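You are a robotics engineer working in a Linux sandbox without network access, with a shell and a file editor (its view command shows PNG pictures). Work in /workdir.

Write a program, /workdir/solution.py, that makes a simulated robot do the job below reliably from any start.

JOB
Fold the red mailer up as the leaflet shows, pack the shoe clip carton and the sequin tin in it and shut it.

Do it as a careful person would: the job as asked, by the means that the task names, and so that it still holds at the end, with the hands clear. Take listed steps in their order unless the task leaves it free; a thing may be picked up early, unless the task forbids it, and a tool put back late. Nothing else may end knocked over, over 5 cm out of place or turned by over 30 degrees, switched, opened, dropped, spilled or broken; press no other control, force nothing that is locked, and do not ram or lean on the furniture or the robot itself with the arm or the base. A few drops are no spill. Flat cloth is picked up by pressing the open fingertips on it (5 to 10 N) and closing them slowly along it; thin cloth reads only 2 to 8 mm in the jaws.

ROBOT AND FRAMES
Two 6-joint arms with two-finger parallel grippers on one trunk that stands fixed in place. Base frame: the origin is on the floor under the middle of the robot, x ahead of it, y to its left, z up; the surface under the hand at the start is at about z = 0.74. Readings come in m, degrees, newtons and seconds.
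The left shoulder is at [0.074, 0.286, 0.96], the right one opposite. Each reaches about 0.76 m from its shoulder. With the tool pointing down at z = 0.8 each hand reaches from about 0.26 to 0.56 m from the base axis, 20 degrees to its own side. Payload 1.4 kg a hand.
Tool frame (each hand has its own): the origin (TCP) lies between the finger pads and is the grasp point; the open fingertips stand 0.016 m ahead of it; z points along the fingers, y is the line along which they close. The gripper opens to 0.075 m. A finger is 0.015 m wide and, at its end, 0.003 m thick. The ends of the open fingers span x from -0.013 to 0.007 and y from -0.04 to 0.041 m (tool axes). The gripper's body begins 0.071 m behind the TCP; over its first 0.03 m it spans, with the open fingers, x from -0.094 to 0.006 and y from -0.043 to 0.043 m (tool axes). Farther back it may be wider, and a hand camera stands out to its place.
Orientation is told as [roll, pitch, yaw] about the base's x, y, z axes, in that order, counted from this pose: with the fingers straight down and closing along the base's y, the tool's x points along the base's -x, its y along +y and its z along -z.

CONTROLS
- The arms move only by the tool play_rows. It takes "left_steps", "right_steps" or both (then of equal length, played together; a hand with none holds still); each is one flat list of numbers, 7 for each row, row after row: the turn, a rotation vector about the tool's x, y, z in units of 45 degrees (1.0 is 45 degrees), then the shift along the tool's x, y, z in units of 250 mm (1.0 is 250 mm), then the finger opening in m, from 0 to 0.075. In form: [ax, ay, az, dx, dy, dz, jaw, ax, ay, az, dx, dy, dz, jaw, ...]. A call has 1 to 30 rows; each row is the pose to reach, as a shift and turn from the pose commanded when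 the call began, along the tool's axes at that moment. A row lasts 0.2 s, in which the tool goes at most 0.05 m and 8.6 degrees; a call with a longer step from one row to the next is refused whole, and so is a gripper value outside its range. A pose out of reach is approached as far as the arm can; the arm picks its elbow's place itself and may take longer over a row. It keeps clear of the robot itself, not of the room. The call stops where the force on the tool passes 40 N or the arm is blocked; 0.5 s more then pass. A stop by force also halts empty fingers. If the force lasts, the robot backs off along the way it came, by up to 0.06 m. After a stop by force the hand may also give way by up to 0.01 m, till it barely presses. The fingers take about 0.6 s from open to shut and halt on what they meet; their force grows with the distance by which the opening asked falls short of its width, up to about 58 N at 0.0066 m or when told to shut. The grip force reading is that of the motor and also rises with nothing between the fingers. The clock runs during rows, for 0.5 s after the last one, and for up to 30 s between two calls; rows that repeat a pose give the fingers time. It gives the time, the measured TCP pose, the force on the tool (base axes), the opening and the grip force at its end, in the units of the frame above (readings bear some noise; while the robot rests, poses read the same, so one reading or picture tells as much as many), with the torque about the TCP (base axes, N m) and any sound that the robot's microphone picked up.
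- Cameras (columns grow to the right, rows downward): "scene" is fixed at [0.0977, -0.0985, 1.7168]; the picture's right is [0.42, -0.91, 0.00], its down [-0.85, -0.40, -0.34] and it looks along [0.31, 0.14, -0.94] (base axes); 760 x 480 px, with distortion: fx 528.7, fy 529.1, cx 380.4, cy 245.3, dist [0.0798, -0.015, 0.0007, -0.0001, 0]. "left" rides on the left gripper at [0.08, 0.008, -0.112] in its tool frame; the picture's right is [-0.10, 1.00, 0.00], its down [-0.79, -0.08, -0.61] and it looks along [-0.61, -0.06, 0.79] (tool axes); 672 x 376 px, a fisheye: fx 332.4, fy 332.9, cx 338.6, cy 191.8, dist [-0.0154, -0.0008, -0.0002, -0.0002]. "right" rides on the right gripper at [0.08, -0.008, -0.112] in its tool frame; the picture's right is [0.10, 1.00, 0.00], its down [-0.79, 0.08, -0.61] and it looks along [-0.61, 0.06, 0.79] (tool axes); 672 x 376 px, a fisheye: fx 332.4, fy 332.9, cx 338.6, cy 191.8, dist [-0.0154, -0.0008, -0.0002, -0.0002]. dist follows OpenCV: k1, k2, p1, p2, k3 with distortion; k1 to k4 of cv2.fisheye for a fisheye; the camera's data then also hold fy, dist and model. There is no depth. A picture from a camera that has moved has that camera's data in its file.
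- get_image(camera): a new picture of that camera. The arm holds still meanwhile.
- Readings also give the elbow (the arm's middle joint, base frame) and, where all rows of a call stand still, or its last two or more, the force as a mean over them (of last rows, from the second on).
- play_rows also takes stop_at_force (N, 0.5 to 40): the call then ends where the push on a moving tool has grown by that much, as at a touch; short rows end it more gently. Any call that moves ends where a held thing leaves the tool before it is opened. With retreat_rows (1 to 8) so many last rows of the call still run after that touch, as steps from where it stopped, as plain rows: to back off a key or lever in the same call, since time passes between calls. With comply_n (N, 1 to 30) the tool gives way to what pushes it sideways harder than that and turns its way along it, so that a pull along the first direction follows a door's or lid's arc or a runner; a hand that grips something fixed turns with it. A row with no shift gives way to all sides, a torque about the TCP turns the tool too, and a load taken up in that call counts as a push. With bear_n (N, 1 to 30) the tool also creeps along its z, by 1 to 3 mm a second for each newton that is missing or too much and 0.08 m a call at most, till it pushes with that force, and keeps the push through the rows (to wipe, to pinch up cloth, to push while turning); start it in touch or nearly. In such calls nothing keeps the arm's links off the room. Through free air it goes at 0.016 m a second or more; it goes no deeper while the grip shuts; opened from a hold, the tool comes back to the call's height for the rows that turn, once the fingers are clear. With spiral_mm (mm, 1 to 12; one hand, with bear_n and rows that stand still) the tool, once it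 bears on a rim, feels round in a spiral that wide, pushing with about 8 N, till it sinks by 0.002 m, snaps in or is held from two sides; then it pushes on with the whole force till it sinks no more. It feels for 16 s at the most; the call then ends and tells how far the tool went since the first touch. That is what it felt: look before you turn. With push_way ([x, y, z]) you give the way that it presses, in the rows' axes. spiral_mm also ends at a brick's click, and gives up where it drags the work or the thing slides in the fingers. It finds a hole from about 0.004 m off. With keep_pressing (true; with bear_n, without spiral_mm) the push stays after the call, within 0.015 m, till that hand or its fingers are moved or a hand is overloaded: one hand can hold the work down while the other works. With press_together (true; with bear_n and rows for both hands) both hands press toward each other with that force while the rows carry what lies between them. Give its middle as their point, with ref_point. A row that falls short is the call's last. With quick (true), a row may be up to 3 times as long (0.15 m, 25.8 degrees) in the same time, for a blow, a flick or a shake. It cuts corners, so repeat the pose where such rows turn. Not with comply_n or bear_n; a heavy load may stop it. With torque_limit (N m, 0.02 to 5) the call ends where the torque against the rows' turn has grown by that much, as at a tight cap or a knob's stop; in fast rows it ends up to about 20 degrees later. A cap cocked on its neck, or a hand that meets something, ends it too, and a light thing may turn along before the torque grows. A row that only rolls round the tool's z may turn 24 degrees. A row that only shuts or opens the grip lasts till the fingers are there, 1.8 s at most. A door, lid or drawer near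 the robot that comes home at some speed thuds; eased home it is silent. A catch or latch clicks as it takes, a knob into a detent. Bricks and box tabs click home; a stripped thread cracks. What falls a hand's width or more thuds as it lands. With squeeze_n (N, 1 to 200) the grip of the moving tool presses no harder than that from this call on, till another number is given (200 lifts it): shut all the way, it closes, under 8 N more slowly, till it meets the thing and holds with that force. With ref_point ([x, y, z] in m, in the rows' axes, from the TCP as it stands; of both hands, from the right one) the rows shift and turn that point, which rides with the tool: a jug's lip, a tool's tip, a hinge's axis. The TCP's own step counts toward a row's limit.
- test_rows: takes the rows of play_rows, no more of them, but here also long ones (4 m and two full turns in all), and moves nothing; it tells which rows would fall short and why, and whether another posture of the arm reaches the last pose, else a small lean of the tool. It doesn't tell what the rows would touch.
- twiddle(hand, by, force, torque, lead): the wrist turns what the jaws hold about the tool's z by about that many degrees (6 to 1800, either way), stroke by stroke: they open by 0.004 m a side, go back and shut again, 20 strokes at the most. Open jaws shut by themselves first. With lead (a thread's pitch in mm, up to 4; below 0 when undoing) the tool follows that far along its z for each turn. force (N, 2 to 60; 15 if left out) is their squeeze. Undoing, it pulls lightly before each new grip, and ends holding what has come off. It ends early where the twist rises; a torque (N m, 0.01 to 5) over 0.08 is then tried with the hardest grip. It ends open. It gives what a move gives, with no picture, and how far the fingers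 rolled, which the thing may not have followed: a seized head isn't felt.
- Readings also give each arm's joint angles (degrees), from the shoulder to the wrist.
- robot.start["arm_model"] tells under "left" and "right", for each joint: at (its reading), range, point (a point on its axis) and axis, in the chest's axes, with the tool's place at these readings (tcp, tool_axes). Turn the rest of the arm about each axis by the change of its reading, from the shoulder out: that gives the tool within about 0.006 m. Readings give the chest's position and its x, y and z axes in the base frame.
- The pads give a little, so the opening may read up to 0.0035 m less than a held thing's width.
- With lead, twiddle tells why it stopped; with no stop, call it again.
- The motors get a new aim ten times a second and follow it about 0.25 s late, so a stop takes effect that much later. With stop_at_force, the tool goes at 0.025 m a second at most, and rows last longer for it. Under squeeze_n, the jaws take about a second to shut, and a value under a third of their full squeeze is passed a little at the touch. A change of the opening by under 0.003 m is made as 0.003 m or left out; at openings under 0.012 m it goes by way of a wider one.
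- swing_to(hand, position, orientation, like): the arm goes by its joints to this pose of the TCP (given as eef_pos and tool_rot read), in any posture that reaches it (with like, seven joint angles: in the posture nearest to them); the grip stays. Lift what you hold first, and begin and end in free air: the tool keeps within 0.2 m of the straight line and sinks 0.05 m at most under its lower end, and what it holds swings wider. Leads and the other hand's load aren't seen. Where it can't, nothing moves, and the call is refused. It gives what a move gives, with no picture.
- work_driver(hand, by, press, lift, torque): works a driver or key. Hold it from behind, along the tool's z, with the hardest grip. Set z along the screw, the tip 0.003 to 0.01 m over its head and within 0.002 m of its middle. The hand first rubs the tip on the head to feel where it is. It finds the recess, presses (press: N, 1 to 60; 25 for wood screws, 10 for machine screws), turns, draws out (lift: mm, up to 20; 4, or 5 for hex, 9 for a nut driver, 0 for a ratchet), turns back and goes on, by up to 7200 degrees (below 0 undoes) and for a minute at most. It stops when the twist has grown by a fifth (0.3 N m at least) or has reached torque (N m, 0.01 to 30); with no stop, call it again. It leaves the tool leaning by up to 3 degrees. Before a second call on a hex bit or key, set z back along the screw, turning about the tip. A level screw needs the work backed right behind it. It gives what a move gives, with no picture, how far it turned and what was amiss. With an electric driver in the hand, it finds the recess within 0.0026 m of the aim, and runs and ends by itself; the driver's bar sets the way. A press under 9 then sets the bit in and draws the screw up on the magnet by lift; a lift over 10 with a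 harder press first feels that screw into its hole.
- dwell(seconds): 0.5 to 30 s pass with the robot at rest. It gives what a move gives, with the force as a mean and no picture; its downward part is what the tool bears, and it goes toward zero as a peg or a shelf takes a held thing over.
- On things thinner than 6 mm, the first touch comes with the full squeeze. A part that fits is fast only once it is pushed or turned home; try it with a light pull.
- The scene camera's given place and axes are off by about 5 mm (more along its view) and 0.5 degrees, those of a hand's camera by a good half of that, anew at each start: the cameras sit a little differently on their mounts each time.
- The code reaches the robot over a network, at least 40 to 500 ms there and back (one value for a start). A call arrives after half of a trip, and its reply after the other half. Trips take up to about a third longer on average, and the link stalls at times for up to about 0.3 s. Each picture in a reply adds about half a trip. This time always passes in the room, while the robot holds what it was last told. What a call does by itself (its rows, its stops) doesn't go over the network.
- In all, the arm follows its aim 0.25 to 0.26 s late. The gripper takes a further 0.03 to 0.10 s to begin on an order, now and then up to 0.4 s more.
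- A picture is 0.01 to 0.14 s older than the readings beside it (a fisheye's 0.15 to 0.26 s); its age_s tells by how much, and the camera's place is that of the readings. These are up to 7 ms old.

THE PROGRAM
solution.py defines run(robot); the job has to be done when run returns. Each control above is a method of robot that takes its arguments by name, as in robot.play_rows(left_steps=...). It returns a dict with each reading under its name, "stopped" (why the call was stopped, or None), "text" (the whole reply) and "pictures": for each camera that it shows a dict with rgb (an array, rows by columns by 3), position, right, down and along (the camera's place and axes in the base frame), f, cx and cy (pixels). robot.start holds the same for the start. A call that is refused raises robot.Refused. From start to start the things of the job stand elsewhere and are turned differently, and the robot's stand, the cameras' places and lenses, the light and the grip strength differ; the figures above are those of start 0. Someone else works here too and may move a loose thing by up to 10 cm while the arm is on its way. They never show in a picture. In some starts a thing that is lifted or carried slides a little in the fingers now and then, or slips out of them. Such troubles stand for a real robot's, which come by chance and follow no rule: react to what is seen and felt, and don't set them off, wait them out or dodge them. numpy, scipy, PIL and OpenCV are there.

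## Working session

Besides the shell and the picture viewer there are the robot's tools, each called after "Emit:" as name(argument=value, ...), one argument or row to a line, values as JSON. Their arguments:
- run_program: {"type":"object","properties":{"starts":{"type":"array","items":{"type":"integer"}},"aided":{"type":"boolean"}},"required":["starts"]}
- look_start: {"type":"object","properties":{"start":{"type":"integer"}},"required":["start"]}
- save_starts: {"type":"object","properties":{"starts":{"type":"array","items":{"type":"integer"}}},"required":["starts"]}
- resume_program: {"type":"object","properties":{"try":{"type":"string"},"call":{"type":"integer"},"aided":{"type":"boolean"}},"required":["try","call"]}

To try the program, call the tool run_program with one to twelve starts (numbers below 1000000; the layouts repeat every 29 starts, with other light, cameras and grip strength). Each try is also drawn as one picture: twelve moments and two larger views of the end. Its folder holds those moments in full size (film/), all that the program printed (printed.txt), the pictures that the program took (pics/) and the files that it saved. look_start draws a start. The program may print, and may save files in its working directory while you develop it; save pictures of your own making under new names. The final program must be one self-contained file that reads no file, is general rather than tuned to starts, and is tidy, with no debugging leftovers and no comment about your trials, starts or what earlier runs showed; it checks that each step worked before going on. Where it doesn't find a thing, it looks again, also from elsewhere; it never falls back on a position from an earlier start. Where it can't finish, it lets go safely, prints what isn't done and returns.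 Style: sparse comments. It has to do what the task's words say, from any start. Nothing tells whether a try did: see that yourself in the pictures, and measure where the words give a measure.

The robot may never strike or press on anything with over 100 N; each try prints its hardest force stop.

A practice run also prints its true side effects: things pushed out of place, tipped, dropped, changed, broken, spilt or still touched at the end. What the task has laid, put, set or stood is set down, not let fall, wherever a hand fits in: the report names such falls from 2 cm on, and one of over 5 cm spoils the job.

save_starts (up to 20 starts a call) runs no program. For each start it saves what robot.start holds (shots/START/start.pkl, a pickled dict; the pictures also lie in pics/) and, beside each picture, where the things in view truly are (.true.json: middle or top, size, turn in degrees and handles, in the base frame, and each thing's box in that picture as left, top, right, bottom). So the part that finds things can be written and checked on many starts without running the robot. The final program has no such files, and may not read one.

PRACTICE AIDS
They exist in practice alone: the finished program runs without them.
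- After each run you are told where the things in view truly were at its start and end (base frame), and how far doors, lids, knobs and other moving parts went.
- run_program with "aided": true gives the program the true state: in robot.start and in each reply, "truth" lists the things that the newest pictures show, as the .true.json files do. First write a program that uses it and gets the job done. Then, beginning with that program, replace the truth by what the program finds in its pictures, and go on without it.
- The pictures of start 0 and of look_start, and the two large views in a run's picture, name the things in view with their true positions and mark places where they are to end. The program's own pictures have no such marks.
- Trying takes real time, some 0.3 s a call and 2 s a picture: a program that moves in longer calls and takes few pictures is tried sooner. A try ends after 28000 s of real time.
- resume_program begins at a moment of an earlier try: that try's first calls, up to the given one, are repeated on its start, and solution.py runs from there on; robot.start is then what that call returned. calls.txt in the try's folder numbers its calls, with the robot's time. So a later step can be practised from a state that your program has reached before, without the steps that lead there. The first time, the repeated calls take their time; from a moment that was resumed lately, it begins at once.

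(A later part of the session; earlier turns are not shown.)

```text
truly, parts that move: red mailer right front ear turns from 90 (shut) to 0 (open) degrees: -0 at the start, -23.8 to 161.4 on the way, 89.4 at the end; red mailer right wall top turns from 90 (shut) to 0 (open) degrees: -0 at the start, -0.1 to 98.2 on the way, 90.6 at the end; red mailer right outer wall turns from 90 (shut) to 0 (open) degrees: -0 at the start, -0.2 to 90.5 on the way, 89.5 at the end; red mailer right inner wall turns from 90 (shut) to 0 (open) degrees: -0 at the start, -0.2 to 110.7 on the way, 88.7 at the end; red mailer front wall turns from 90 (shut) to 0 (open) degrees: 0 at the start, 0 to 144.8 on the way, 89.3 at the end; red mailer right back ear turns from 90 (shut) to 0 (open) degrees: 0 at the start, -1.1 to 145.8 on the way, 89.4 at the end; red mailer back wall turns from 90 (shut) to 0 (open) degrees: -0 at the start, -0.1 to 140.8 on the way, 91.1 at the end; red mailer left front ear turns from 90 (shut) to 0 (open) degrees: -0 at the start, -20.5 to 158.2 on the way, 89.4 at the end
750 [89 91 92 88 89 89 90 85 94 103 89 89 90 91 89 103]

start 45: the program ran to its end; ended at 1351 s after 693 calls; force stops 0; side effects: none; picture: runs/103_start45/film.png
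truly, at the start (base frame, m): red mailer middle [0.361, 0.073, 0.741], turned -59.0 degrees; shoe clip carton middle [0.433, -0.33, 0.748], turned 158.0 degrees; red mailer inside top [0.364, 0.075, 0.743], turned -59.0 degrees; sequin tin middle [0.464, 0.335, 0.748], turned -70.0 degrees; red mailer left back ear middle [0.374, 0.206, 0.741], turned to 0.0 degrees (shut 90.0, open 0.0); red mailer left lid wing middle [0.448, 0.24, 0.741], turned to 0.0 degrees (shut 90.0, open 0.0); red mailer left outer wall middle [0.3, 0.175, 0.741], turned to -0.0 degrees (shut 90.0, open 0.0); red mailer left wall top middle [0.283, 0.203, 0.741], turned to -0.0 degrees (shut 90.0, open 0.0); red mailer left inner wall middle [0.267, 0.23, 0.741], turned to -0.0 degrees (shut 90.0, open 0.0); red mailer back wall middle [0.43, 0.115, 0.741], turned to -0.0 degrees (shut 90.0, open 0.0); red mailer lid middle [0.499, 0.155, 0.741], turned to -0.0 degrees (shut 90.0, open 0.0); red mailer right front ear middle [0.347, -0.06, 0.741], turned to -0.0 degrees (shut 90.0, open 0.0); red mailer left front ear middle [0.237, 0.125, 0.741], turned to -0.0 degrees (shut 90.0, open 0.0); red mailer front wall middle [0.291, 0.032, 0.741], turned to 0.0 degrees (shut 90.0, open 0.0); red mailer tuck flap middle [0.564, 0.194, 0.741], turned to -0.0 degrees (shut 90.0, open 0.0); red mailer right outer wall middle [0.421, -0.028, 0.741], turned to -0.0 degrees (shut 90.0, open 0.0)
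truly, at the end (base frame, m): red mailer left wall top middle [0.379, 0.075, 0.801], turned to 85.1 degrees (shut 90.0, open 0.0); red mailer right wall top middle [0.453, -0.079, 0.801], turned to 88.8 degrees (shut 90.0, open 0.0); red mailer left outer wall middle [0.378, 0.078, 0.771], turned to 89.5 degrees (shut 90.0, open 0.0); red mailer left inner wall middle [0.381, 0.071, 0.772], turned to 94.2 degrees (shut 90.0, open 0.0); red mailer right outer wall middle [0.455, -0.082, 0.771], turned to 89.5 degrees (shut 90.0, open 0.0); red mailer right inner wall middle [0.452, -0.075, 0.772], turned to 90.5 degrees (shut 90.0, open 0.0); red mailer front wall middle [0.369, -0.025, 0.771], turned to 89.2 degrees (shut 90.0, open 0.0); red mailer tuck flap middle [0.372, -0.023, 0.77], turned to 88.0 degrees (shut 90.0, open 0.0); red mailer lid middle [0.416, -0.002, 0.798], turned to 91.5 degrees (shut 90.0, open 0.0); red mailer back wall middle [0.462, 0.02, 0.771], turned to 91.2 degrees (shut 90.0, open 0.0); laundry tub middle [0.67, -0.592, 0.785], turned 0.0 degrees; blue t-shirt middle [0.679, -0.595, 0.776], its own corners (two of the hem, then the upper outer ends) [[0.675, -0.516, 0.745], [0.683, -0.588, 0.745], [0.581, -0.644, 0.745], [0.756, -0.54, 0.745]], the middle of its top edge [0.656, -0.679, 0.749], 20% lying open; napkin middle [0.641, 0.611, 0.756], its own corners [[0.777, 0.609, 0.741], [0.677, 0.569, 0.742], [0.551, 0.672, 0.741], [0.657, 0.733, 0.741]], 31% lying open
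truly, parts that move: red mailer left back ear turns from 90 (shut) to 0 (open) degrees: 0 at the start, -19.1 to 147.2 on the way, 89.4 at the end; red mailer left lid wing turns from 90 (shut) to 0 (open) degrees: 0 at the start, -11.4 to 172 on the way, 103.1 at the end; red mailer left outer wall turns from 90 (shut) to 0 (open) degrees: -0 at the start, -0.3 to 92.6 on the way, 89.5 at the end; red mailer left wall top turns from 90 (shut) to 0 (open) degrees: -0 at the start, -0 to 87.5 on the way, 85.1 at the end; red mailer left inner wall turns from 90 (shut) to 0 (open) degrees: -0 at the start, -0 to 110.8 on the way, 94.2 at the end; red mailer back wall turns from 90 (shut) to 0 (open) degrees: -0 at the start, -0.1 to 141.1 on the way, 91.2 at the end; red mailer lid turns from 90 (shut) to 0 (open) degrees: -0 at the start, -33.1 to 91.5 on the way, 91.5 at the end; red mailer right front ear turns from 90 (shut) to 0 (open) degrees: -0 at the start, -23.9 to 152.4 on the way, 89.4 at the end
693 [89 91 92 88 89 89 90 85 94 103 89 89 90 89 90 103]

start 50: the program ran to its end; ended at 1366 s after 737 calls; force stops 0; side effects: none; picture: runs/103_start50/film.png
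truly, at the start (base frame, m): red mailer middle [0.487, 0.085, 0.741], turned -110.0 degrees; shoe clip carton middle [0.501, -0.304, 0.748], turned -144.0 degrees; red mailer inside top [0.491, 0.083, 0.743], turned -110.0 degrees; sequin tin middle [0.552, 0.377, 0.748], turned -61.0 degrees; red mailer right front ear middle [0.375, 0.012, 0.741], turned to -0.0 degrees (shut 90.0, open 0.0); red mailer right inner wall middle [0.423, -0.087, 0.741], turned to -0.0 degrees (shut 90.0, open 0.0); red mailer right wall top middle [0.435, -0.057, 0.741], turned to -0.0 degrees (shut 90.0, open 0.0); red mailer right outer wall middle [0.446, -0.026, 0.741], turned to -0.0 degrees (shut 90.0, open 0.0); red mailer right back ear middle [0.524, -0.044, 0.741], turned to 0.0 degrees (shut 90.0, open 0.0); red mailer front wall middle [0.412, 0.113, 0.741], turned to 0.0 degrees (shut 90.0, open 0.0); red mailer back wall middle [0.563, 0.056, 0.741], turned to -0.0 degrees (shut 90.0, open 0.0); red mailer right lid wing middle [0.603, -0.064, 0.741], turned to 0.0 degrees (shut 90.0, open 0.0); red mailer left front ear middle [0.45, 0.213, 0.741], turned to -0.0 degrees (shut 90.0, open 0.0); red mailer lid middle [0.638, 0.029, 0.741], turned to -0.0 degrees (shut 90.0, open 0.0); red mailer left outer wall middle [0.529, 0.195, 0.741], turned to -0.0 degrees (shut 90.0, open 0.0); red mailer left back ear middle [0.6, 0.158, 0.741], turned to 0.0 degrees (shut 90.0, open 0.0)
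truly, at the end (base frame, m): red mailer middle [0.426, 0.006, 0.741], turned -91.0 degrees; shoe clip carton middle [0.438, 0.0, 0.751], turned -91.0 degrees; red mailer inside top [0.43, 0.006, 0.743], turned -91.0 degrees; sequin tin middle [0.436, 0.01, 0.768], turned -81.0 degrees; red mailer left lid wing middle [0.467, 0.098, 0.851], turned to 42.5 degrees (shut 90.0, open 0.0); red mailer right lid wing middle [0.478, -0.094, 0.851], turned to 0.0 degrees (shut 90.0, open 0.0); red mailer left wall top middle [0.427, 0.091, 0.8], turned to 92.0 degrees (shut 90.0, open 0.0); red mailer right wall top middle [0.424, -0.079, 0.801], turned to 87.2 degrees (shut 90.0, open 0.0); red mailer left outer wall middle [0.427, 0.095, 0.771], turned to 89.5 degrees (shut 90.0, open 0.0); red mailer right outer wall middle [0.424, -0.083, 0.771], turned to 89.5 degrees (shut 90.0, open 0.0); red mailer left inner wall middle [0.427, 0.087, 0.772], turned to 87.3 degrees (shut 90.0, open 0.0); red mailer right inner wall middle [0.424, -0.075, 0.772], turned to 92.1 degrees (shut 90.0, open 0.0); red mailer lid middle [0.48, 0.005, 0.85], turned to -1.2 degrees (shut 90.0, open 0.0); red mailer tuck flap middle [0.482, 0.005, 0.926], turned to -0.6 degrees (shut 90.0, open 0.0); red mailer front wall middle [0.374, 0.007, 0.771], turned to 90.4 degrees (shut 90.0, open 0.0); red mailer back wall middle [0.477, 0.005, 0.771], turned to 89.3 degrees (shut 90.0, open 0.0)
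truly, parts that move: red mailer right front ear turns from 90 (shut) to 0 (open) degrees: -0 at the start, -22.7 to 159.7 on the way, 89.4 at the end; red mailer right inner wall turns from 90 (shut) to 0 (open) degrees: -0 at the start, -0.1 to 110.7 on the way, 92.1 at the end; red mailer right wall top turns from 90 (shut) to 0 (open) degrees: -0 at the start, -0 to 98.2 on the way, 87.2 at the end; red mailer right outer wall turns from 90 (shut) to 0 (open) degrees: -0 at the start, -0.3 to 90.4 on the way, 89.5 at the end; red mailer right back ear turns from 90 (shut) to 0 (open) degrees: 0 at the start, -1.1 to 137.3 on the way, 89.4 at the end; red mailer front wall turns from 90 (shut) to 0 (open) degrees: 0 at the start, 0 to 144.6 on the way, 90.4 at the end; red mailer back wall turns from 90 (shut) to 0 (open) degrees: -0 at the start, -0.1 to 141.3 on the way, 89.3 at the end; red mailer right lid wing turns from 90 (shut) to 0 (open) degrees: 0 at the start, 0 to 0.1 on the way, 0 at the end
FAILED bending the wings and the tuck flap it did not work in 5 tries
737 [90 89 -1 -1 89 89 90 92 87 42 89 89 90 87 92 0]

start 55: the program ran to its end; ended at 1538 s after 729 calls; force stops 0; side effects: none; picture: runs/103_start55/film.png
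truly, at the start (base frame, m): red mailer middle [0.452, -0.048, 0.741], turned -59.0 degrees; shoe clip carton middle [0.51, -0.447, 0.748], turned -150.0 degrees; red mailer inside top [0.455, -0.046, 0.743], turned -59.0 degrees; sequin tin middle [0.477, 0.259, 0.748], turned -126.0 degrees; red mailer right front ear middle [0.438, -0.182, 0.741], turned to -0.0 degrees (shut 90.0, open 0.0); red mailer front wall middle [0.382, -0.09, 0.741], turned to 0.0 degrees (shut 90.0, open 0.0); red mailer left front ear middle [0.328, 0.003, 0.741], turned to -0.0 degrees (shut 90.0, open 0.0); red mailer left inner wall middle [0.358, 0.109, 0.741], turned to -0.0 degrees (shut 90.0, open 0.0); red mailer left wall top middle [0.375, 0.081, 0.741], turned to -0.0 degrees (shut 90.0, open 0.0); red mailer left outer wall middle [0.391, 0.053, 0.741], turned to -0.0 degrees (shut 90.0, open 0.0); red mailer right outer wall middle [0.512, -0.15, 0.741], turned to -0.0 degrees (shut 90.0, open 0.0); red mailer right wall top middle [0.529, -0.178, 0.741], turned to -0.0 degrees (shut 90.0, open 0.0); red mailer right inner wall middle [0.545, -0.206, 0.741], turned to -0.0 degrees (shut 90.0, open 0.0); red mailer left back ear middle [0.465, 0.085, 0.741], turned to 0.0 degrees (shut 90.0, open 0.0); red mailer right back ear middle [0.575, -0.1, 0.741], turned to 0.0 degrees (shut 90.0, open 0.0); red mailer back wall middle [0.521, -0.007, 0.741], turned to -0.0 degrees (shut 90.0, open 0.0)
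truly, at the end (base frame, m): red mailer middle [0.412, -0.004, 0.741], turned -66.0 degrees; red mailer left wall top middle [0.376, 0.073, 0.801], turned to 84.6 degrees (shut 90.0, open 0.0); red mailer right wall top middle [0.447, -0.082, 0.801], turned to 88.6 degrees (shut 90.0, open 0.0); red mailer left outer wall middle [0.375, 0.076, 0.771], turned to 89.5 degrees (shut 90.0, open 0.0); red mailer left inner wall middle [0.378, 0.07, 0.772], turned to 94.7 degrees (shut 90.0, open 0.0); red mailer right outer wall middle [0.448, -0.085, 0.771], turned to 89.5 degrees (shut 90.0, open 0.0); red mailer right inner wall middle [0.445, -0.078, 0.772], turned to 90.7 degrees (shut 90.0, open 0.0); red mailer front wall middle [0.364, -0.026, 0.771], turned to 89.2 degrees (shut 90.0, open 0.0); red mailer tuck flap middle [0.367, -0.025, 0.77], turned to 88.0 degrees (shut 90.0, open 0.0); red mailer back wall middle [0.458, 0.017, 0.771], turned to 91.2 degrees (shut 90.0, open 0.0); red mailer lid middle [0.412, -0.004, 0.798], turned to 91.5 degrees (shut 90.0, open 0.0); napkin middle [0.691, 0.511, 0.756], its own corners [[0.827, 0.509, 0.741], [0.727, 0.469, 0.742], [0.601, 0.572, 0.741], [0.707, 0.633, 0.741]], 31% lying open
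truly, parts that move: red mailer right front ear turns from 90 (shut) to 0 (open) degrees: -0 at the start, -23.4 to 154.3 on the way, 89.4 at the end; red mailer front wall turns from 90 (shut) to 0 (open) degrees: 0 at the start, 0 to 144.6 on the way, 89.2 at the end; red mailer left front ear turns from 90 (shut) to 0 (open) degrees: -0 at the start, -19.8 to 161.7 on the way, 89.4 at the end; red mailer left inner wall turns from 90 (shut) to 0 (open) degrees: -0 at the start, -0 to 111 on the way, 94.7 at the end; red mailer left wall top turns from 90 (shut) to 0 (open) degrees: -0 at the start, -0 to 87.4 on the way, 84.6 at the end; red mailer left outer wall turns from 90 (shut) to 0 (open) degrees: -0 at the start, -0.3 to 94 on the way, 89.5 at the end; red mailer right outer wall turns from 90 (shut) to 0 (open) degrees: -0 at the start, -0.2 to 90.4 on the way, 89.5 at the end; red mailer right wall top turns from 90 (shut) to 0 (open) degrees: -0 at the start, -3 to 95.2 on the way, 88.6 at the end
729 [89 91 92 88 89 89 90 85 95 103 89 89 90 89 91 103]
```

```bash
cd /workdir && cat w/wings.py && python w/wings.py 103
```

```text
import sys,glob,re,pickle,numpy as np
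tot=bad=0
for run in sys.argv[1:]:
  for d in sorted(glob.glob('runs/%s_*'%run)):
    L=open(d+'/log.txt').read()
    if 'bending the wings' not in L: continue
    t=L.split('bending the wings')[1]
    def A(s,n): return s['truth'].get('red mailer '+n,{}).get('now',0)
    for m in re.finditer(r'#(\d+) hold_front see.*?\] (.*?)\|.*\n(VARIANT.*\n(?:#\d+ (?:wing|wait) .*\n)+)',t):
        rows=re.findall(r'#(\d+) wing ([lr])\[(.*?)\]e\[(.*?)\]',m[3]); side={'l':'left','r':'right'}[rows[0][1]]
        s=pickle.load(open(d+'/state_%s.pkl'%m[1],'rb'))
        o='%s#%s %s b%.0f l%.0f w%.0f bel(b%.0f l%.0f):'%(d[5:].replace('_start','s'),m[1],side[0],A(s,'back wall'),A(s,'lid'),A(s,side+' lid wing'),s['x'][56],s['x'][57]); top=0
        for k,(n,_,p,e) in enumerate(rows):
            s=pickle.load(open(d+'/state_%s.pkl'%n,'rb')); top=max(top,A(s,side+' lid wing'))
            if k<6: o+=' %.0f/%.0f(%s)'%(A(s,'lid'),A(s,side+' lid wing'),e)
        tot+=1; bad+=top<165
        if 1: print('BAD' if top<165 else 'ok ',m[3][8],o,'top%.0f'%top)
print(tot,bad)
ok  1 103s29#576 l b89 l-1 w1 bel(b88 l0): 9/39(-10 -4 -1) 8/52(-6 -4 0) 4/71(-9 -4 -2) 2/85(-5 -7 3) 1/97(-5 -6 3) -2/124(2 -3 3) top172
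ok  0 103s29#608 r b89 l-1 w0 bel(b88 l-1): 9/33(-9 -2 0) 7/49(-7 -3 0) 6/60(-1 -2 1) 3/80(-2 -2 0) 0/98(0 -3 2) -2/127(1 -2 2) top172
ok  0 103s30#564 l b89 l-1 w2 bel(b88 l0): 8/32(-9 -3 0) 8/48(-7 -3 0) 6/60(-2 -3 1) 3/81(-4 -4 0) 1/97(-5 -4 0) -3/124(2 0 1) top172
ok  2 103s30#595 r b89 l-1 w0 bel(b87 l1): 9/42(-14 -4 -3) 6/55(-10 -4 -1) 3/75(-11 -7 1) 2/88(-7 -8 3) 0/101(-3 -7 4) -2/123(3 1 2) top172
ok  0 103s31#589 l b89 l-1 w1 bel(b88 l-0): 8/36(-10 -3 -1) 8/45(-5 -2 -1) 6/61(-2 -3 1) 2/83(-6 -5 1) 1/98(-4 -5 2) -3/125(4 -1 4) top172
ok  2 103s31#621 r b89 l-1 w0 bel(b88 l-0): 7/51(-18 -4 -3) 5/62(-12 -5 0) 3/78(-10 -8 1) 2/90(-9 -9 3) 0/103(-4 -9 5) -3/125(4 -1 5) top172
ok  0 103s32#609 l b90 l-0 w2 bel(b90 l-1): 9/35(-10 -3 -1) 8/48(-7 -3 -1) 5/64(-5 -4 1) 3/81(-7 -5 0) 1/94(-1 -4 2) -2/121(4 0 4) top172
ok  2 103s32#639 r b89 l-1 w0 bel(b88 l0): 10/40(-13 -2 -3) 6/58(-10 -5 0) 4/75(-8 -7 1) 2/90(-8 -9 4) 0/103(-3 -8 5) -3/128(3 -2 6) top172
ok  0 103s33#604 l b89 l-1 w0 bel(b89 l-1): 7/35(-12 -3 -2) 6/42(-6 -1 -2) 5/53(0 -2 1) 5/72(-1 -3 3) 2/90(-2 -2 1) -3/120(4 1 3) top172
BAD 2 103s33#633 r b89 l-1 w0 bel(b89 l-1): 10/42(-14 -6 -3) 6/59(-13 -6 -1) 3/76(-13 -9 0) 1/44(-16 -14 4) 1/41(-6 -15 10) 1/41(6 -8 14) top76
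BAD 2 103s33#662 r b89 l-1 w41 bel(b89 l-1): 0/58(-13 -9 -2) 0/41(-13 -14 7) 0/41(-6 -13 8) 0/41(3 -7 10) 0/41(10 -5 15) -4/41(6 0 9) top58
BAD 2 103s33#689 r b89 l-1 w41 bel(b89 l-1): 0/42(-14 -8 -3) 0/41(-12 -14 7) 0/41(-8 -14 8) 0/41(6 -7 11) 0/41(11 -6 21) -4/41(5 -1 9) top42
BAD 2 103s33#718 r b89 l-1 w41 bel(b89 l1): 0/41(-14 -9 -2) 0/41(-13 -13 7) 0/41(-4 -12 7) 0/41(6 -8 12) -0/41(11 -8 20) -4/41(8 -1 10) top41
BAD 2 103s33#745 r b89 l-1 w41 bel(b88 l1): 1/61(-10 -4 -1) 1/44(-13 -8 -1) 1/41(-9 -15 8) 1/41(-9 -14 8) 1/41(4 -7 11) -0/41(10 -4 14) top61
ok  2 103s34#622 l b90 l-0 w1 bel(b89 l1): 8/44(-15 -4 -4) 5/58(-12 -6 -2) 3/73(-11 -8 1) 2/86(-9 -9 2) 0/99(-1 -8 6) -2/123(2 -3 5) top172
ok  1 103s34#651 r b89 l-1 w0 bel(b89 l-1): 10/39(-10 -3 -1) 8/49(-4 -2 0) 4/68(-5 -2 -1) 2/86(-4 -4 1) 0/100(-5 -5 1) -3/127(3 0 3) top172
ok  1 103s36#648 l b89 l-1 w2 bel(b88 l-0): -1/2(-2 2 -1) 9/34(-7 -1 -1) 7/54(-7 -3 0) 4/67(-4 -2 0) 3/79(-1 -2 1) 1/93(0 -1 1) top172
ok  0 103s36#680 r b89 l-1 w0 bel(b88 l-0): 10/29(-7 -3 0) 8/44(-5 -3 0) 7/57(-2 -1 1) 3/77(-5 -2 1) 1/92(-1 -2 0) -2/120(1 1 0) top172
ok  2 103s37#602 l b90 l0 w1 bel(b90 l-0): 8/45(-16 -4 -3) 5/60(-14 -6 -1) 3/73(-10 -8 1) 1/85(-10 -9 3) -0/98(-4 -9 5) -2/116(4 1 4) top171
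ok  1 103s37#634 r b89 l-1 w0 bel(b90 l-2): 10/34(-8 -2 -2) 8/52(-7 -3 1) 5/68(-4 -3 1) 2/86(-6 -5 1) 0/100(-3 -5 1) -3/131(3 -4 7) top172
ok  0 103s41#599 l b89 l-1 w0 bel(b88 l-0): 9/33(-8 -2 -2) 7/47(-5 -2 -1) 6/62(-3 -3 2) 2/83(-6 -5 2) 1/98(-3 -4 2) -3/124(4 0 1) top172
ok  2 103s41#629 r b89 l-1 w0 bel(b88 l0): 10/39(-11 -5 -3) 7/53(-9 -4 -1) 3/75(-12 -8 0) 2/89(-11 -10 2) 0/103(-6 -10 6) -3/128(3 -5 7) top172
ok  2 103s45#581 l b89 l-1 w-0 bel(b90 l-2): 7/43(-16 -4 -3) 6/55(-12 -6 -1) 4/71(-11 -8 1) 2/85(-10 -9 2) 1/98(-3 -8 4) -2/120(2 -1 3) top172
ok  1 103s45#611 r b89 l-1 w0 bel(b88 l-0): 8/35(-8 -3 -1) 8/46(-4 -2 0) 5/66(-4 -3 0) 2/82(-7 -4 1) 1/93(-3 -2 -1) -3/122(4 2 1) top172
BAD 2 103s50#600 l b89 l-1 w0 bel(b90 l-2): 9/44(-14 -5 -3) 5/60(-12 -6 -2) 3/78(-13 -8 -1) -0/47(-14 -15 5) -0/42(-6 -16 11) -0/42(4 -8 12) top78
BAD 2 103s50#630 l b89 l-1 w42 bel(b90 l-3): 1/68(-13 -10 -1) 1/42(-11 -14 7) 1/42(-7 -16 10) 1/42(2 -9 10) 1/42(10 -8 15) -6/42(10 -2 15) top68
BAD 2 103s50#660 l b89 l-1 w42 bel(b90 l-3): 0/79(-13 -8 -2) -0/42(-13 -14 7) -0/42(-7 -12 7) -0/42(9 -2 13) -4/42(5 1 4) -8/42(5 3 3) top79
BAD 2 103s50#689 l b89 l-1 w42 bel(b89 l-2): -1/42(0 1 -2) 0/79(-10 -8 -2) -1/43(-11 -16 9) -1/43(-11 -16 10) -4/43(5 2 4) -8/43(2 2 -1) top79
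BAD 2 103s50#719 l b89 l-1 w42 bel(b90 l-3): 1/52(-16 -11 -1) 1/43(-12 -14 7) 1/43(-6 -15 8) 1/43(3 -10 13) 0/43(9 -7 15) -6/43(9 -4 14) top52
ok  0 103s55#613 l b90 l-1 w-1 bel(b89 l0): 8/38(-12 -3 -1) 7/46(-7 -2 -2) 5/59(-2 -3 1) 4/76(-3 -3 1) 2/90(-1 -2 1) -2/115(3 3 1) top172
ok  2 103s55#644 r b89 l-1 w0 bel(b89 l-1): 10/36(-12 -4 -2) 9/47(-7 -3 0) 4/74(-11 -7 0) 2/90(-11 -9 2) 0/102(-5 -8 5) -3/125(3 -1 4) top172
31 10
```

```bash
cd /workdir && for s in 33 50; do echo "=== $s"; sed -n '/bending the wings/,$p' runs/103_start$s/log.txt | cut -c1-170 | head -120; done
```

```text
=== 33
== #592 t1288 bending the wings and the tuck flap
#599 wait |  box[438 -5 -1 0] 
#601 carry r[-52 38 47]e[3 0 -1] w2.9 |  box[426 -8 0 0] 
#604 hold_front see0.92 t0  off[-5.2  6.2  0.4] rt-6 ri+16 |  
VARIANT 0
#607 wing l[29 113 110]e[-12 -3 -2] | ba91 lid7 lw35 box[425 -7 0 2] 
#608 wing l[20 108 109]e[-6 -1 -2] | lw42 
#609 wing l[14 101 109]e[0 -2 1] | lid5 lw53 
#610 wing l[11 92 109]e[-1 -3 3] | lw72 
#611 wing l[11 81 110]e[-2 -2 1] | lid2 lw90 
#612 wing l[21 61 114]e[4 1 3] | lid-3 lw120 box[425 -7 0 0] 
#613 wing l[34 48 114]e[1 2 -2] | ba89 lid-5 lw140 
#614 wing l[46 42 113]e[-2 3 -6] | lw158 
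#615 wing l[56 39 112]e[2 1 2] | ba87 lid-9 lw172 
#617 wing l[7 120 120]e[3 -1 -1] | ba89 lid-2 lw103 
#624 inspect see0.93 t1  off[-3.8  5.9 -0.6] rt-5 ri+16 |  
#628 wait | lt86 li93 box[429 -7 -1 0] 
#630 carry l[-52 38 47]e[1 0 1] w2.6 |  box[423 -5 0 0] 
#633 hold_front see0.96 t0  off[-3.9  4.4 -0.1] rt-5 ri+16 |  
VARIANT 2
#636 wing r[27 113 109]e[-14 -6 -3] | ba91 lid10 rw42 box[423 -6 0 3] 
#637 wing r[18 108 108]e[-13 -6 -1] | lid6 rw59 
#638 wing r[11 101 108]e[-13 -9 0] | lid3 rw76 
#639 wing r[8 92 108]e[-16 -14 4] | lid1 rw44 box[423 -6 0 1] 
#640 wing r[9 81 110]e[-6 -15 10] | rw41 
#641 wing r[21 61 114]e[6 -8 14] |  
#642 wing r[34 48 114]e[8 -4 11] |  
#643 wing r[46 42 113]e[5 0 7] | ba89 lid-4 
#644 wing r[56 39 112]e[3 1 3] | ba88 lid-8 
#646 wing r[5 120 119]e[3 1 1] | ba89 lid-1 
#653 inspect see0.91 t2  off[-3.6  5.6  0.1] rt-4 ri+16 |  
#657 wait |  box[425 -6 0 0] 
#660 carry l[-52 38 46]e[1 0 -1] w2.6 |  box[423 -6 0 0] 
#662 hold_front see0.92 t0  off[-4.   6.8  0.2] ri+16 |  
VARIANT 2
#665 wing r[14 101 109]e[-13 -9 -2] | lid0 rw58 
#666 wing r[9 92 109]e[-13 -14 7] | rw41 
#667 wing r[9 81 110]e[-6 -13 8] |  
#668 wing r[21 61 114]e[3 -7 10] |  
#669 wing r[34 48 114]e[10 -5 15] |  
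#670 wing r[46 42 113]e[6 0 9] | lid-4 
#671 wing r[55 39 112]e[1 2 1] | lid-7 
#672 wait | ba87 
#673 wing r[5 120 119]e[2 0 -1] | ba89 lid-1 
#680 inspect see0.89 t1  off[-3.8  5.4 -0.1] rt-4 ri+15 |  
#684 wait |  box[425 -7 0 0] 
#686 carry l[-52 38 47]e[1 0 -1] w2.6 |  box[423 -5 0 0] 
#689 hold_front see0.90 t0  off[-4.4  6.3 -0.1] ri+15 |  
VARIANT 2
#692 wing r[14 101 108]e[-14 -8 -3] | lid0 
#693 wing r[9 92 109]e[-12 -14 7] |  
#694 wing r[9 81 110]e[-8 -14 8] |  
#695 wing r[21 61 113]e[6 -7 11] |  
#696 wing r[34 48 114]e[11 -6 21] |  
#697 wing r[46 42 113]e[5 -1 9] | lid-4 
#698 wing r[55 39 112]e[1 1 0] | lid-7 
#699 wait | ba88 
#700 wing r[5 120 119]e[1 -1 1] | ba89 lid-1 
#707 inspect see0.90 t1  off[-3.5  5.5 -0.1] ri+14 |  
#713 wait |  box[427 -7 -1 1] 
#715 carry l[-52 38 47]e[1 -2 2] w2.6 |  box[424 -6 0 1] 
#718 hold_front see0.88 t0  off[-5.3  6.   0. ] ri+15 |  
VARIANT 2
#721 wing r[13 101 108]e[-14 -9 -2] | lid0 
#722 wing r[8 92 108]e[-13 -13 7] |  
#723 wing r[8 81 109]e[-4 -12 7] |  
#724 wing r[20 61 113]e[6 -8 12] |  
#725 wing r[33 48 114]e[11 -8 20] |  
#726 wing r[45 42 113]e[8 -1 10] | lid-4 
#727 wing r[54 39 112]e[8 2 12] | ba87 lid-9 
#729 wing r[4 120 118]e[2 0 0] | ba89 lid-1 
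#736 inspect see0.87 t1  off[-4.9  6.  -0.1] ri+14 rw-6 |  
#745 hold_front see0.94 t0  off[-4.1  6.4  0.2] lw-5 ri+14 rw-6 |  
VARIANT 2
#748 wing r[23 108 109]e[-10 -4 -1] | lid1 rw61 
#749 wing r[13 101 108]e[-13 -8 -1] | rw44 
#750 wing r[9 92 108]e[-9 -15 8] | rw41 
#751 wing r[9 81 109]e[-9 -14 8] |  
#752 wing r[21 61 113]e[4 -7 11] |  
#753 wing r[34 48 114]e[10 -4 14] |  
#754 wing r[46 42 113]e[6 0 9] | lid-4 
#755 wing r[56 39 112]e[3 1 3] | ba88 lid-8 
#756 wait |  box[424 -4 0 0] 
#757 wing r[5 120 118]e[1 -2 0] | ba89 lid-1 
#764 inspect see0.91 t1  off[-4.3  4.9 -0.2] ri+13 |  
#764 DEMAND repeat: it did not work in 5 tries 
FAILED it did not work in 5 tries
== #764 t1719 end [424 -4 0] [89 89 -1 0 89 89 90 86 94 103 89 89 90 90 89 41]
=== 50
== #589 t1056 bending the wings and the tuck flap
#597 carry r[-52 38 47]e[3 3 -1] w2.6 |  box[429 3 -1 0] 
#600 hold_front see0.97 t0  off[-7.5 -5.   1. ] lt-6 li+16 rt-6 |  
VARIANT 2
#603 wing l[27 113 110]e[-14 -5 -3] | fr91 ba91 lid9 lw44 box[428 4 -1 2] 
#604 wing l[18 108 109]e[-12 -6 -2] | lid5 lw60 
#605 wing l[11 101 108]e[-13 -8 -1] | lid3 lw78 
#606 wing l[8 92 109]e[-14 -15 5] | fr90 lid-0 lw47 box[428 4 -1 0] 
#607 wing l[9 81 110]e[-6 -16 11] | lw42 
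#608 wing l[21 61 114]e[4 -8 12] |  
#609 wing l[34 48 114]e[9 -5 14] |  
#610 wing l[46 42 114]e[6 -2 10] | ba89 lid-4 
#611 wing l[56 39 112]e[5 3 4] | ba87 lid-9 
#613 wing l[5 120 119]e[3 0 1] | ba89 lid-1 
#620 inspect see0.90 t1  off[-8.  -5.6  1.1] lt-5 li+16 rt-6 |  
#627 carry r[-52 38 47]e[0 1 -1] w2.6 |  box[426 3 -1 0] 
#630 hold_front see0.92 t0  off[-6.7 -6.4  0.4] lt-5 li+17 rt-6 |  
VARIANT 2
#633 wing l[14 101 109]e[-13 -10 -1] | lid1 lw68 
#634 wing l[9 92 109]e[-11 -14 7] | lw42 
#635 wing l[9 81 110]e[-7 -16 10] |  
#636 wing l[21 61 114]e[2 -9 10] |  
#637 wing l[34 48 115]e[10 -8 15] |  
#638 wing l[46 42 114]e[10 -2 15] | lid-6 
#639 wing l[56 39 112]e[10 2 10] | ba86 lid-11 
#641 wing l[5 120 119]e[2 0 -2] | ba89 lid-1 
#648 inspect see0.89 t1  off[-7.1 -5.7  0.5] lt-5 li+16 rt-6 |  
#655 wait |  box[428 4 -1 0] 
#660 hold_front see0.95 t0  off[-6.5 -6.4  0.1] lt-5 li+17 rt-6 |  
VARIANT 2
#663 wing l[14 101 109]e[-13 -8 -2] | lid0 lw79 
#664 wing l[9 92 109]e[-13 -14 7] | lw42 
#665 wing l[9 81 110]e[-7 -12 7] |  
#667 wing l[33 48 114]e[9 -2 13] |  
#668 wing l[46 42 114]e[5 1 4] | lid-4 
#669 wing l[55 39 112]e[5 3 3] | ba87 lid-8 
#671 wing l[5 120 119]e[2 0 0] | ba89 lid-1 
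#678 inspect see0.87 t1  off[-7.8 -5.3  0.2] lt-5 li+16 rt-6 |  
#689 hold_front see0.93 t0  off[-7.6 -6.   0.1] lt-4 li+16 rt-6 |  
VARIANT 2
#690 wing l[32 146 127]e[0 1 -2] |  box[427 6 -1 0] 
#692 wing l[14 101 109]e[-10 -8 -2] | lid0 lw79 
#693 wing l[10 92 109]e[-11 -16 9] | lw43 
#694 wing l[9 81 110]e[-11 -16 10] |  
#697 wing l[46 42 114]e[5 2 4] | lid-4 
#698 wing l[56 39 112]e[2 2 -1] | ba87 lid-8 
#700 wing l[5 120 119]e[4 2 0] | ba89 lid-1 
#707 inspect see0.88 t1  off[-7.9 -5.4  0.3] lt-5 li+16 rt-6 |  
#716 carry r[-52 38 47]e[0 1 -2] w2.9 |  box[425 5 -1 0] 
#719 hold_front see0.93 t0  off[-6.8 -6.2  0.4] lt-4 li+16 rt-6 |  
VARIANT 2
#722 wing l[14 101 109]e[-16 -11 -1] | lid1 lw52 
#723 wing l[9 92 109]e[-12 -14 7] | lw43 
#724 wing l[9 81 110]e[-6 -15 8] |  
#725 wing l[21 61 114]e[3 -10 13] |  
#726 wing l[34 48 115]e[9 -7 15] |  
#727 wing l[46 42 114]e[9 -4 14] | lid-6 
#728 wing l[56 39 112]e[13 4 15] | ba86 lid-12 
#730 wing l[5 120 119]e[3 0 -1] | ba89 lid-1 
#737 inspect see0.89 t1  off[-8.  -5.4  0.4] lt-4 li+16 rt-6 |  
#737 DEMAND repeat: it did not work in 5 tries 
FAILED it did not work in 5 tries
== #737 t1366 end [426 6 -1] [90 89 -1 -1 89 89 90 92 87 42 89 89 90 87 92 0]
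```

```bash
cd /workdir && sed -n '/def wing/,/def tuck/p' src_096/e_pack.py; sed -n '/def sweep/,/def [a-z]*(/p' src/c_job.py | head -60; grep -n "def against" -A14 src/c_job.py; grep -n "def beyond" -A5 src/c_job.py;  grep -n "def repeat" -A16 src/*.py; grep -n "wing" src/b_vis.py
```

```text
    def wing(self, arm):
        name = 'left wing'
        self.hold_front(arm, (417, 0, 0))
        rest, back, lid = (self.angle(arm, n) for n in (name, 'back', 'lid'))
        stances = (0, -90, 0, 62), (60, -90, 10, 62), (120, -90, 35, 58), (165, -90, 48, 41)

        def shape(t):
            moment = np.interp(t - rest, [0, 15, 35, 80], [0, 110, 160, 170])
            give = np.interp(t, [0, 30, 90, 160, 180], [0, 6, 2, -6, -8])
            return against(name, (162, 77.2 + 38), hand(*keyed(t, *stances)),
                           {'back': back, 'lid': lid + give, name: t}, moment)

        w, T, _ = shape(rest)
        w = To(w.p - 10 * T[:, 2], w.R, 0)
        self.travel(arm, behind(w, 35))
        self.go({arm: [w]}, 10)
        self.sweep({arm: shape}, beyond(rest, 30, 60, 90, 120, 145, 165, 180), limit=1.5)
        self.wait(2)
        back = unloaded(shape, 150, 130, 110, 88)
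        self.expect(arm, {name: 93})
        self.go({arm: back + [To(back[-1].p + 20 * Y), behind(To(back[-1].p + 20 * Y, back[-1].R), 20)]}, 14)
        self.park(arm)
        self.release(self.other(arm))

    def tuck(self, arm):
    def sweep(self, shapes, stops, limit=2.0, **options):
        """Follow panels round their creases; what the fingertips lag behind is made up by a harder push."""
        extra = {arm: np.zeros(3) for arm in shapes}
        for start, end in zip(stops, stops[1:]):
            paths = {arm: [] for arm in shapes}
            for arm, shape in shapes.items():
                for t in np.linspace(start, end, int(abs(end - start) // 8) + 2)[1:]:
                    w, T, _ = shape(t)
                    w.load[:3] += T @ extra[arm]
                    paths[arm].append(w)
            self.go(paths, 10, **options)
            for arm, shape in shapes.items():
                self.demand(np.linalg.norm(arm.pose()[0] - arm.aim[0]) < 28, 'the card does not follow the %s hand' % arm.name)
                extra[arm] = np.clip(extra[arm] + 0.7 * (self.axes(arm) @ shape(end)[1]).T @ arm.lacking(), -limit, limit)

    def prise(self, arm, crease, way, length, R, push):
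67:def against(name, point, R, angles, moment):
68-    """Shut fingers on the outside of a panel, turning it about its crease."""
69-    panel = PANELS[name]
70-    p, T = outside(name, point, angles)
71-    f = np.linspace(0, 1, 60)[:, None, None]
72-    skin = np.concatenate([(h[:4] * (1 - f) + h[4:8] * f).reshape(-1, 3) for h in hand_hulls(p, R, 0, 1)[3:]])
73-    skin = (skin - p) @ T + [*point, 0]
74-    over = (skin @ panel.normals.T < (panel.outline * panel.normals).sum(1)).all(1)
75-    lever = np.linalg.norm(np.cross(panel.axis, [*point, 0] - panel.pivot))
76-    return To(p - T[:, 2] * skin[over, 2].max(), R, 0, moment / lever * T[:, 2]), T, angles
77-
78-
79-class Hands(Rig):
80-    """Moves in the mailer's axes."""
81-
57:def beyond(rest, *stops):
58-    return [rest] + [t for t in stops if t > rest + 8]
59-
60-
61-def outside(name, point, angles):
62-    """A point on the outer face of a panel, and the panel's axes (normal last, pointing inward)."""
src/c_job.py:237:    def repeat(self, step, arm, done, doubtful=(), tries=5):
src/c_job.py-238-        """Do a step until the pictures show that it has worked."""
src/c_job.py-239-        for _ in range(tries):
src/c_job.py-240-            if done():
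src/c_job.py-241-                return
src/c_job.py-242-            try:
src/c_job.py-243-                step(arm)
src/c_job.py-244-            except Failed as failure:
src/c_job.py-245-                self.recover(failure)
src/c_job.py-246-            self.inspect(arm, doubtful)
src/c_job.py-247-        self.demand(done(), 'it did not work in %d tries' % tries)
src/c_job.py-248-
src/c_job.py-249-    def shut(self, arm, squeeze):
src/c_job.py-250-        self.go({arm: [To(jaw=0)]}, hold=5, squeeze_n=squeeze)
src/c_job.py-251-        for _ in range(4):
src/c_job.py-252-            width = arm.width
src/c_job.py-253-            self.wait()
53:        add('wing', 'lid', 77.2, [(113, 77.2), (114, 82), (124, 101), (138, 116.8), (160, 126.5), (186, 126.5),
```

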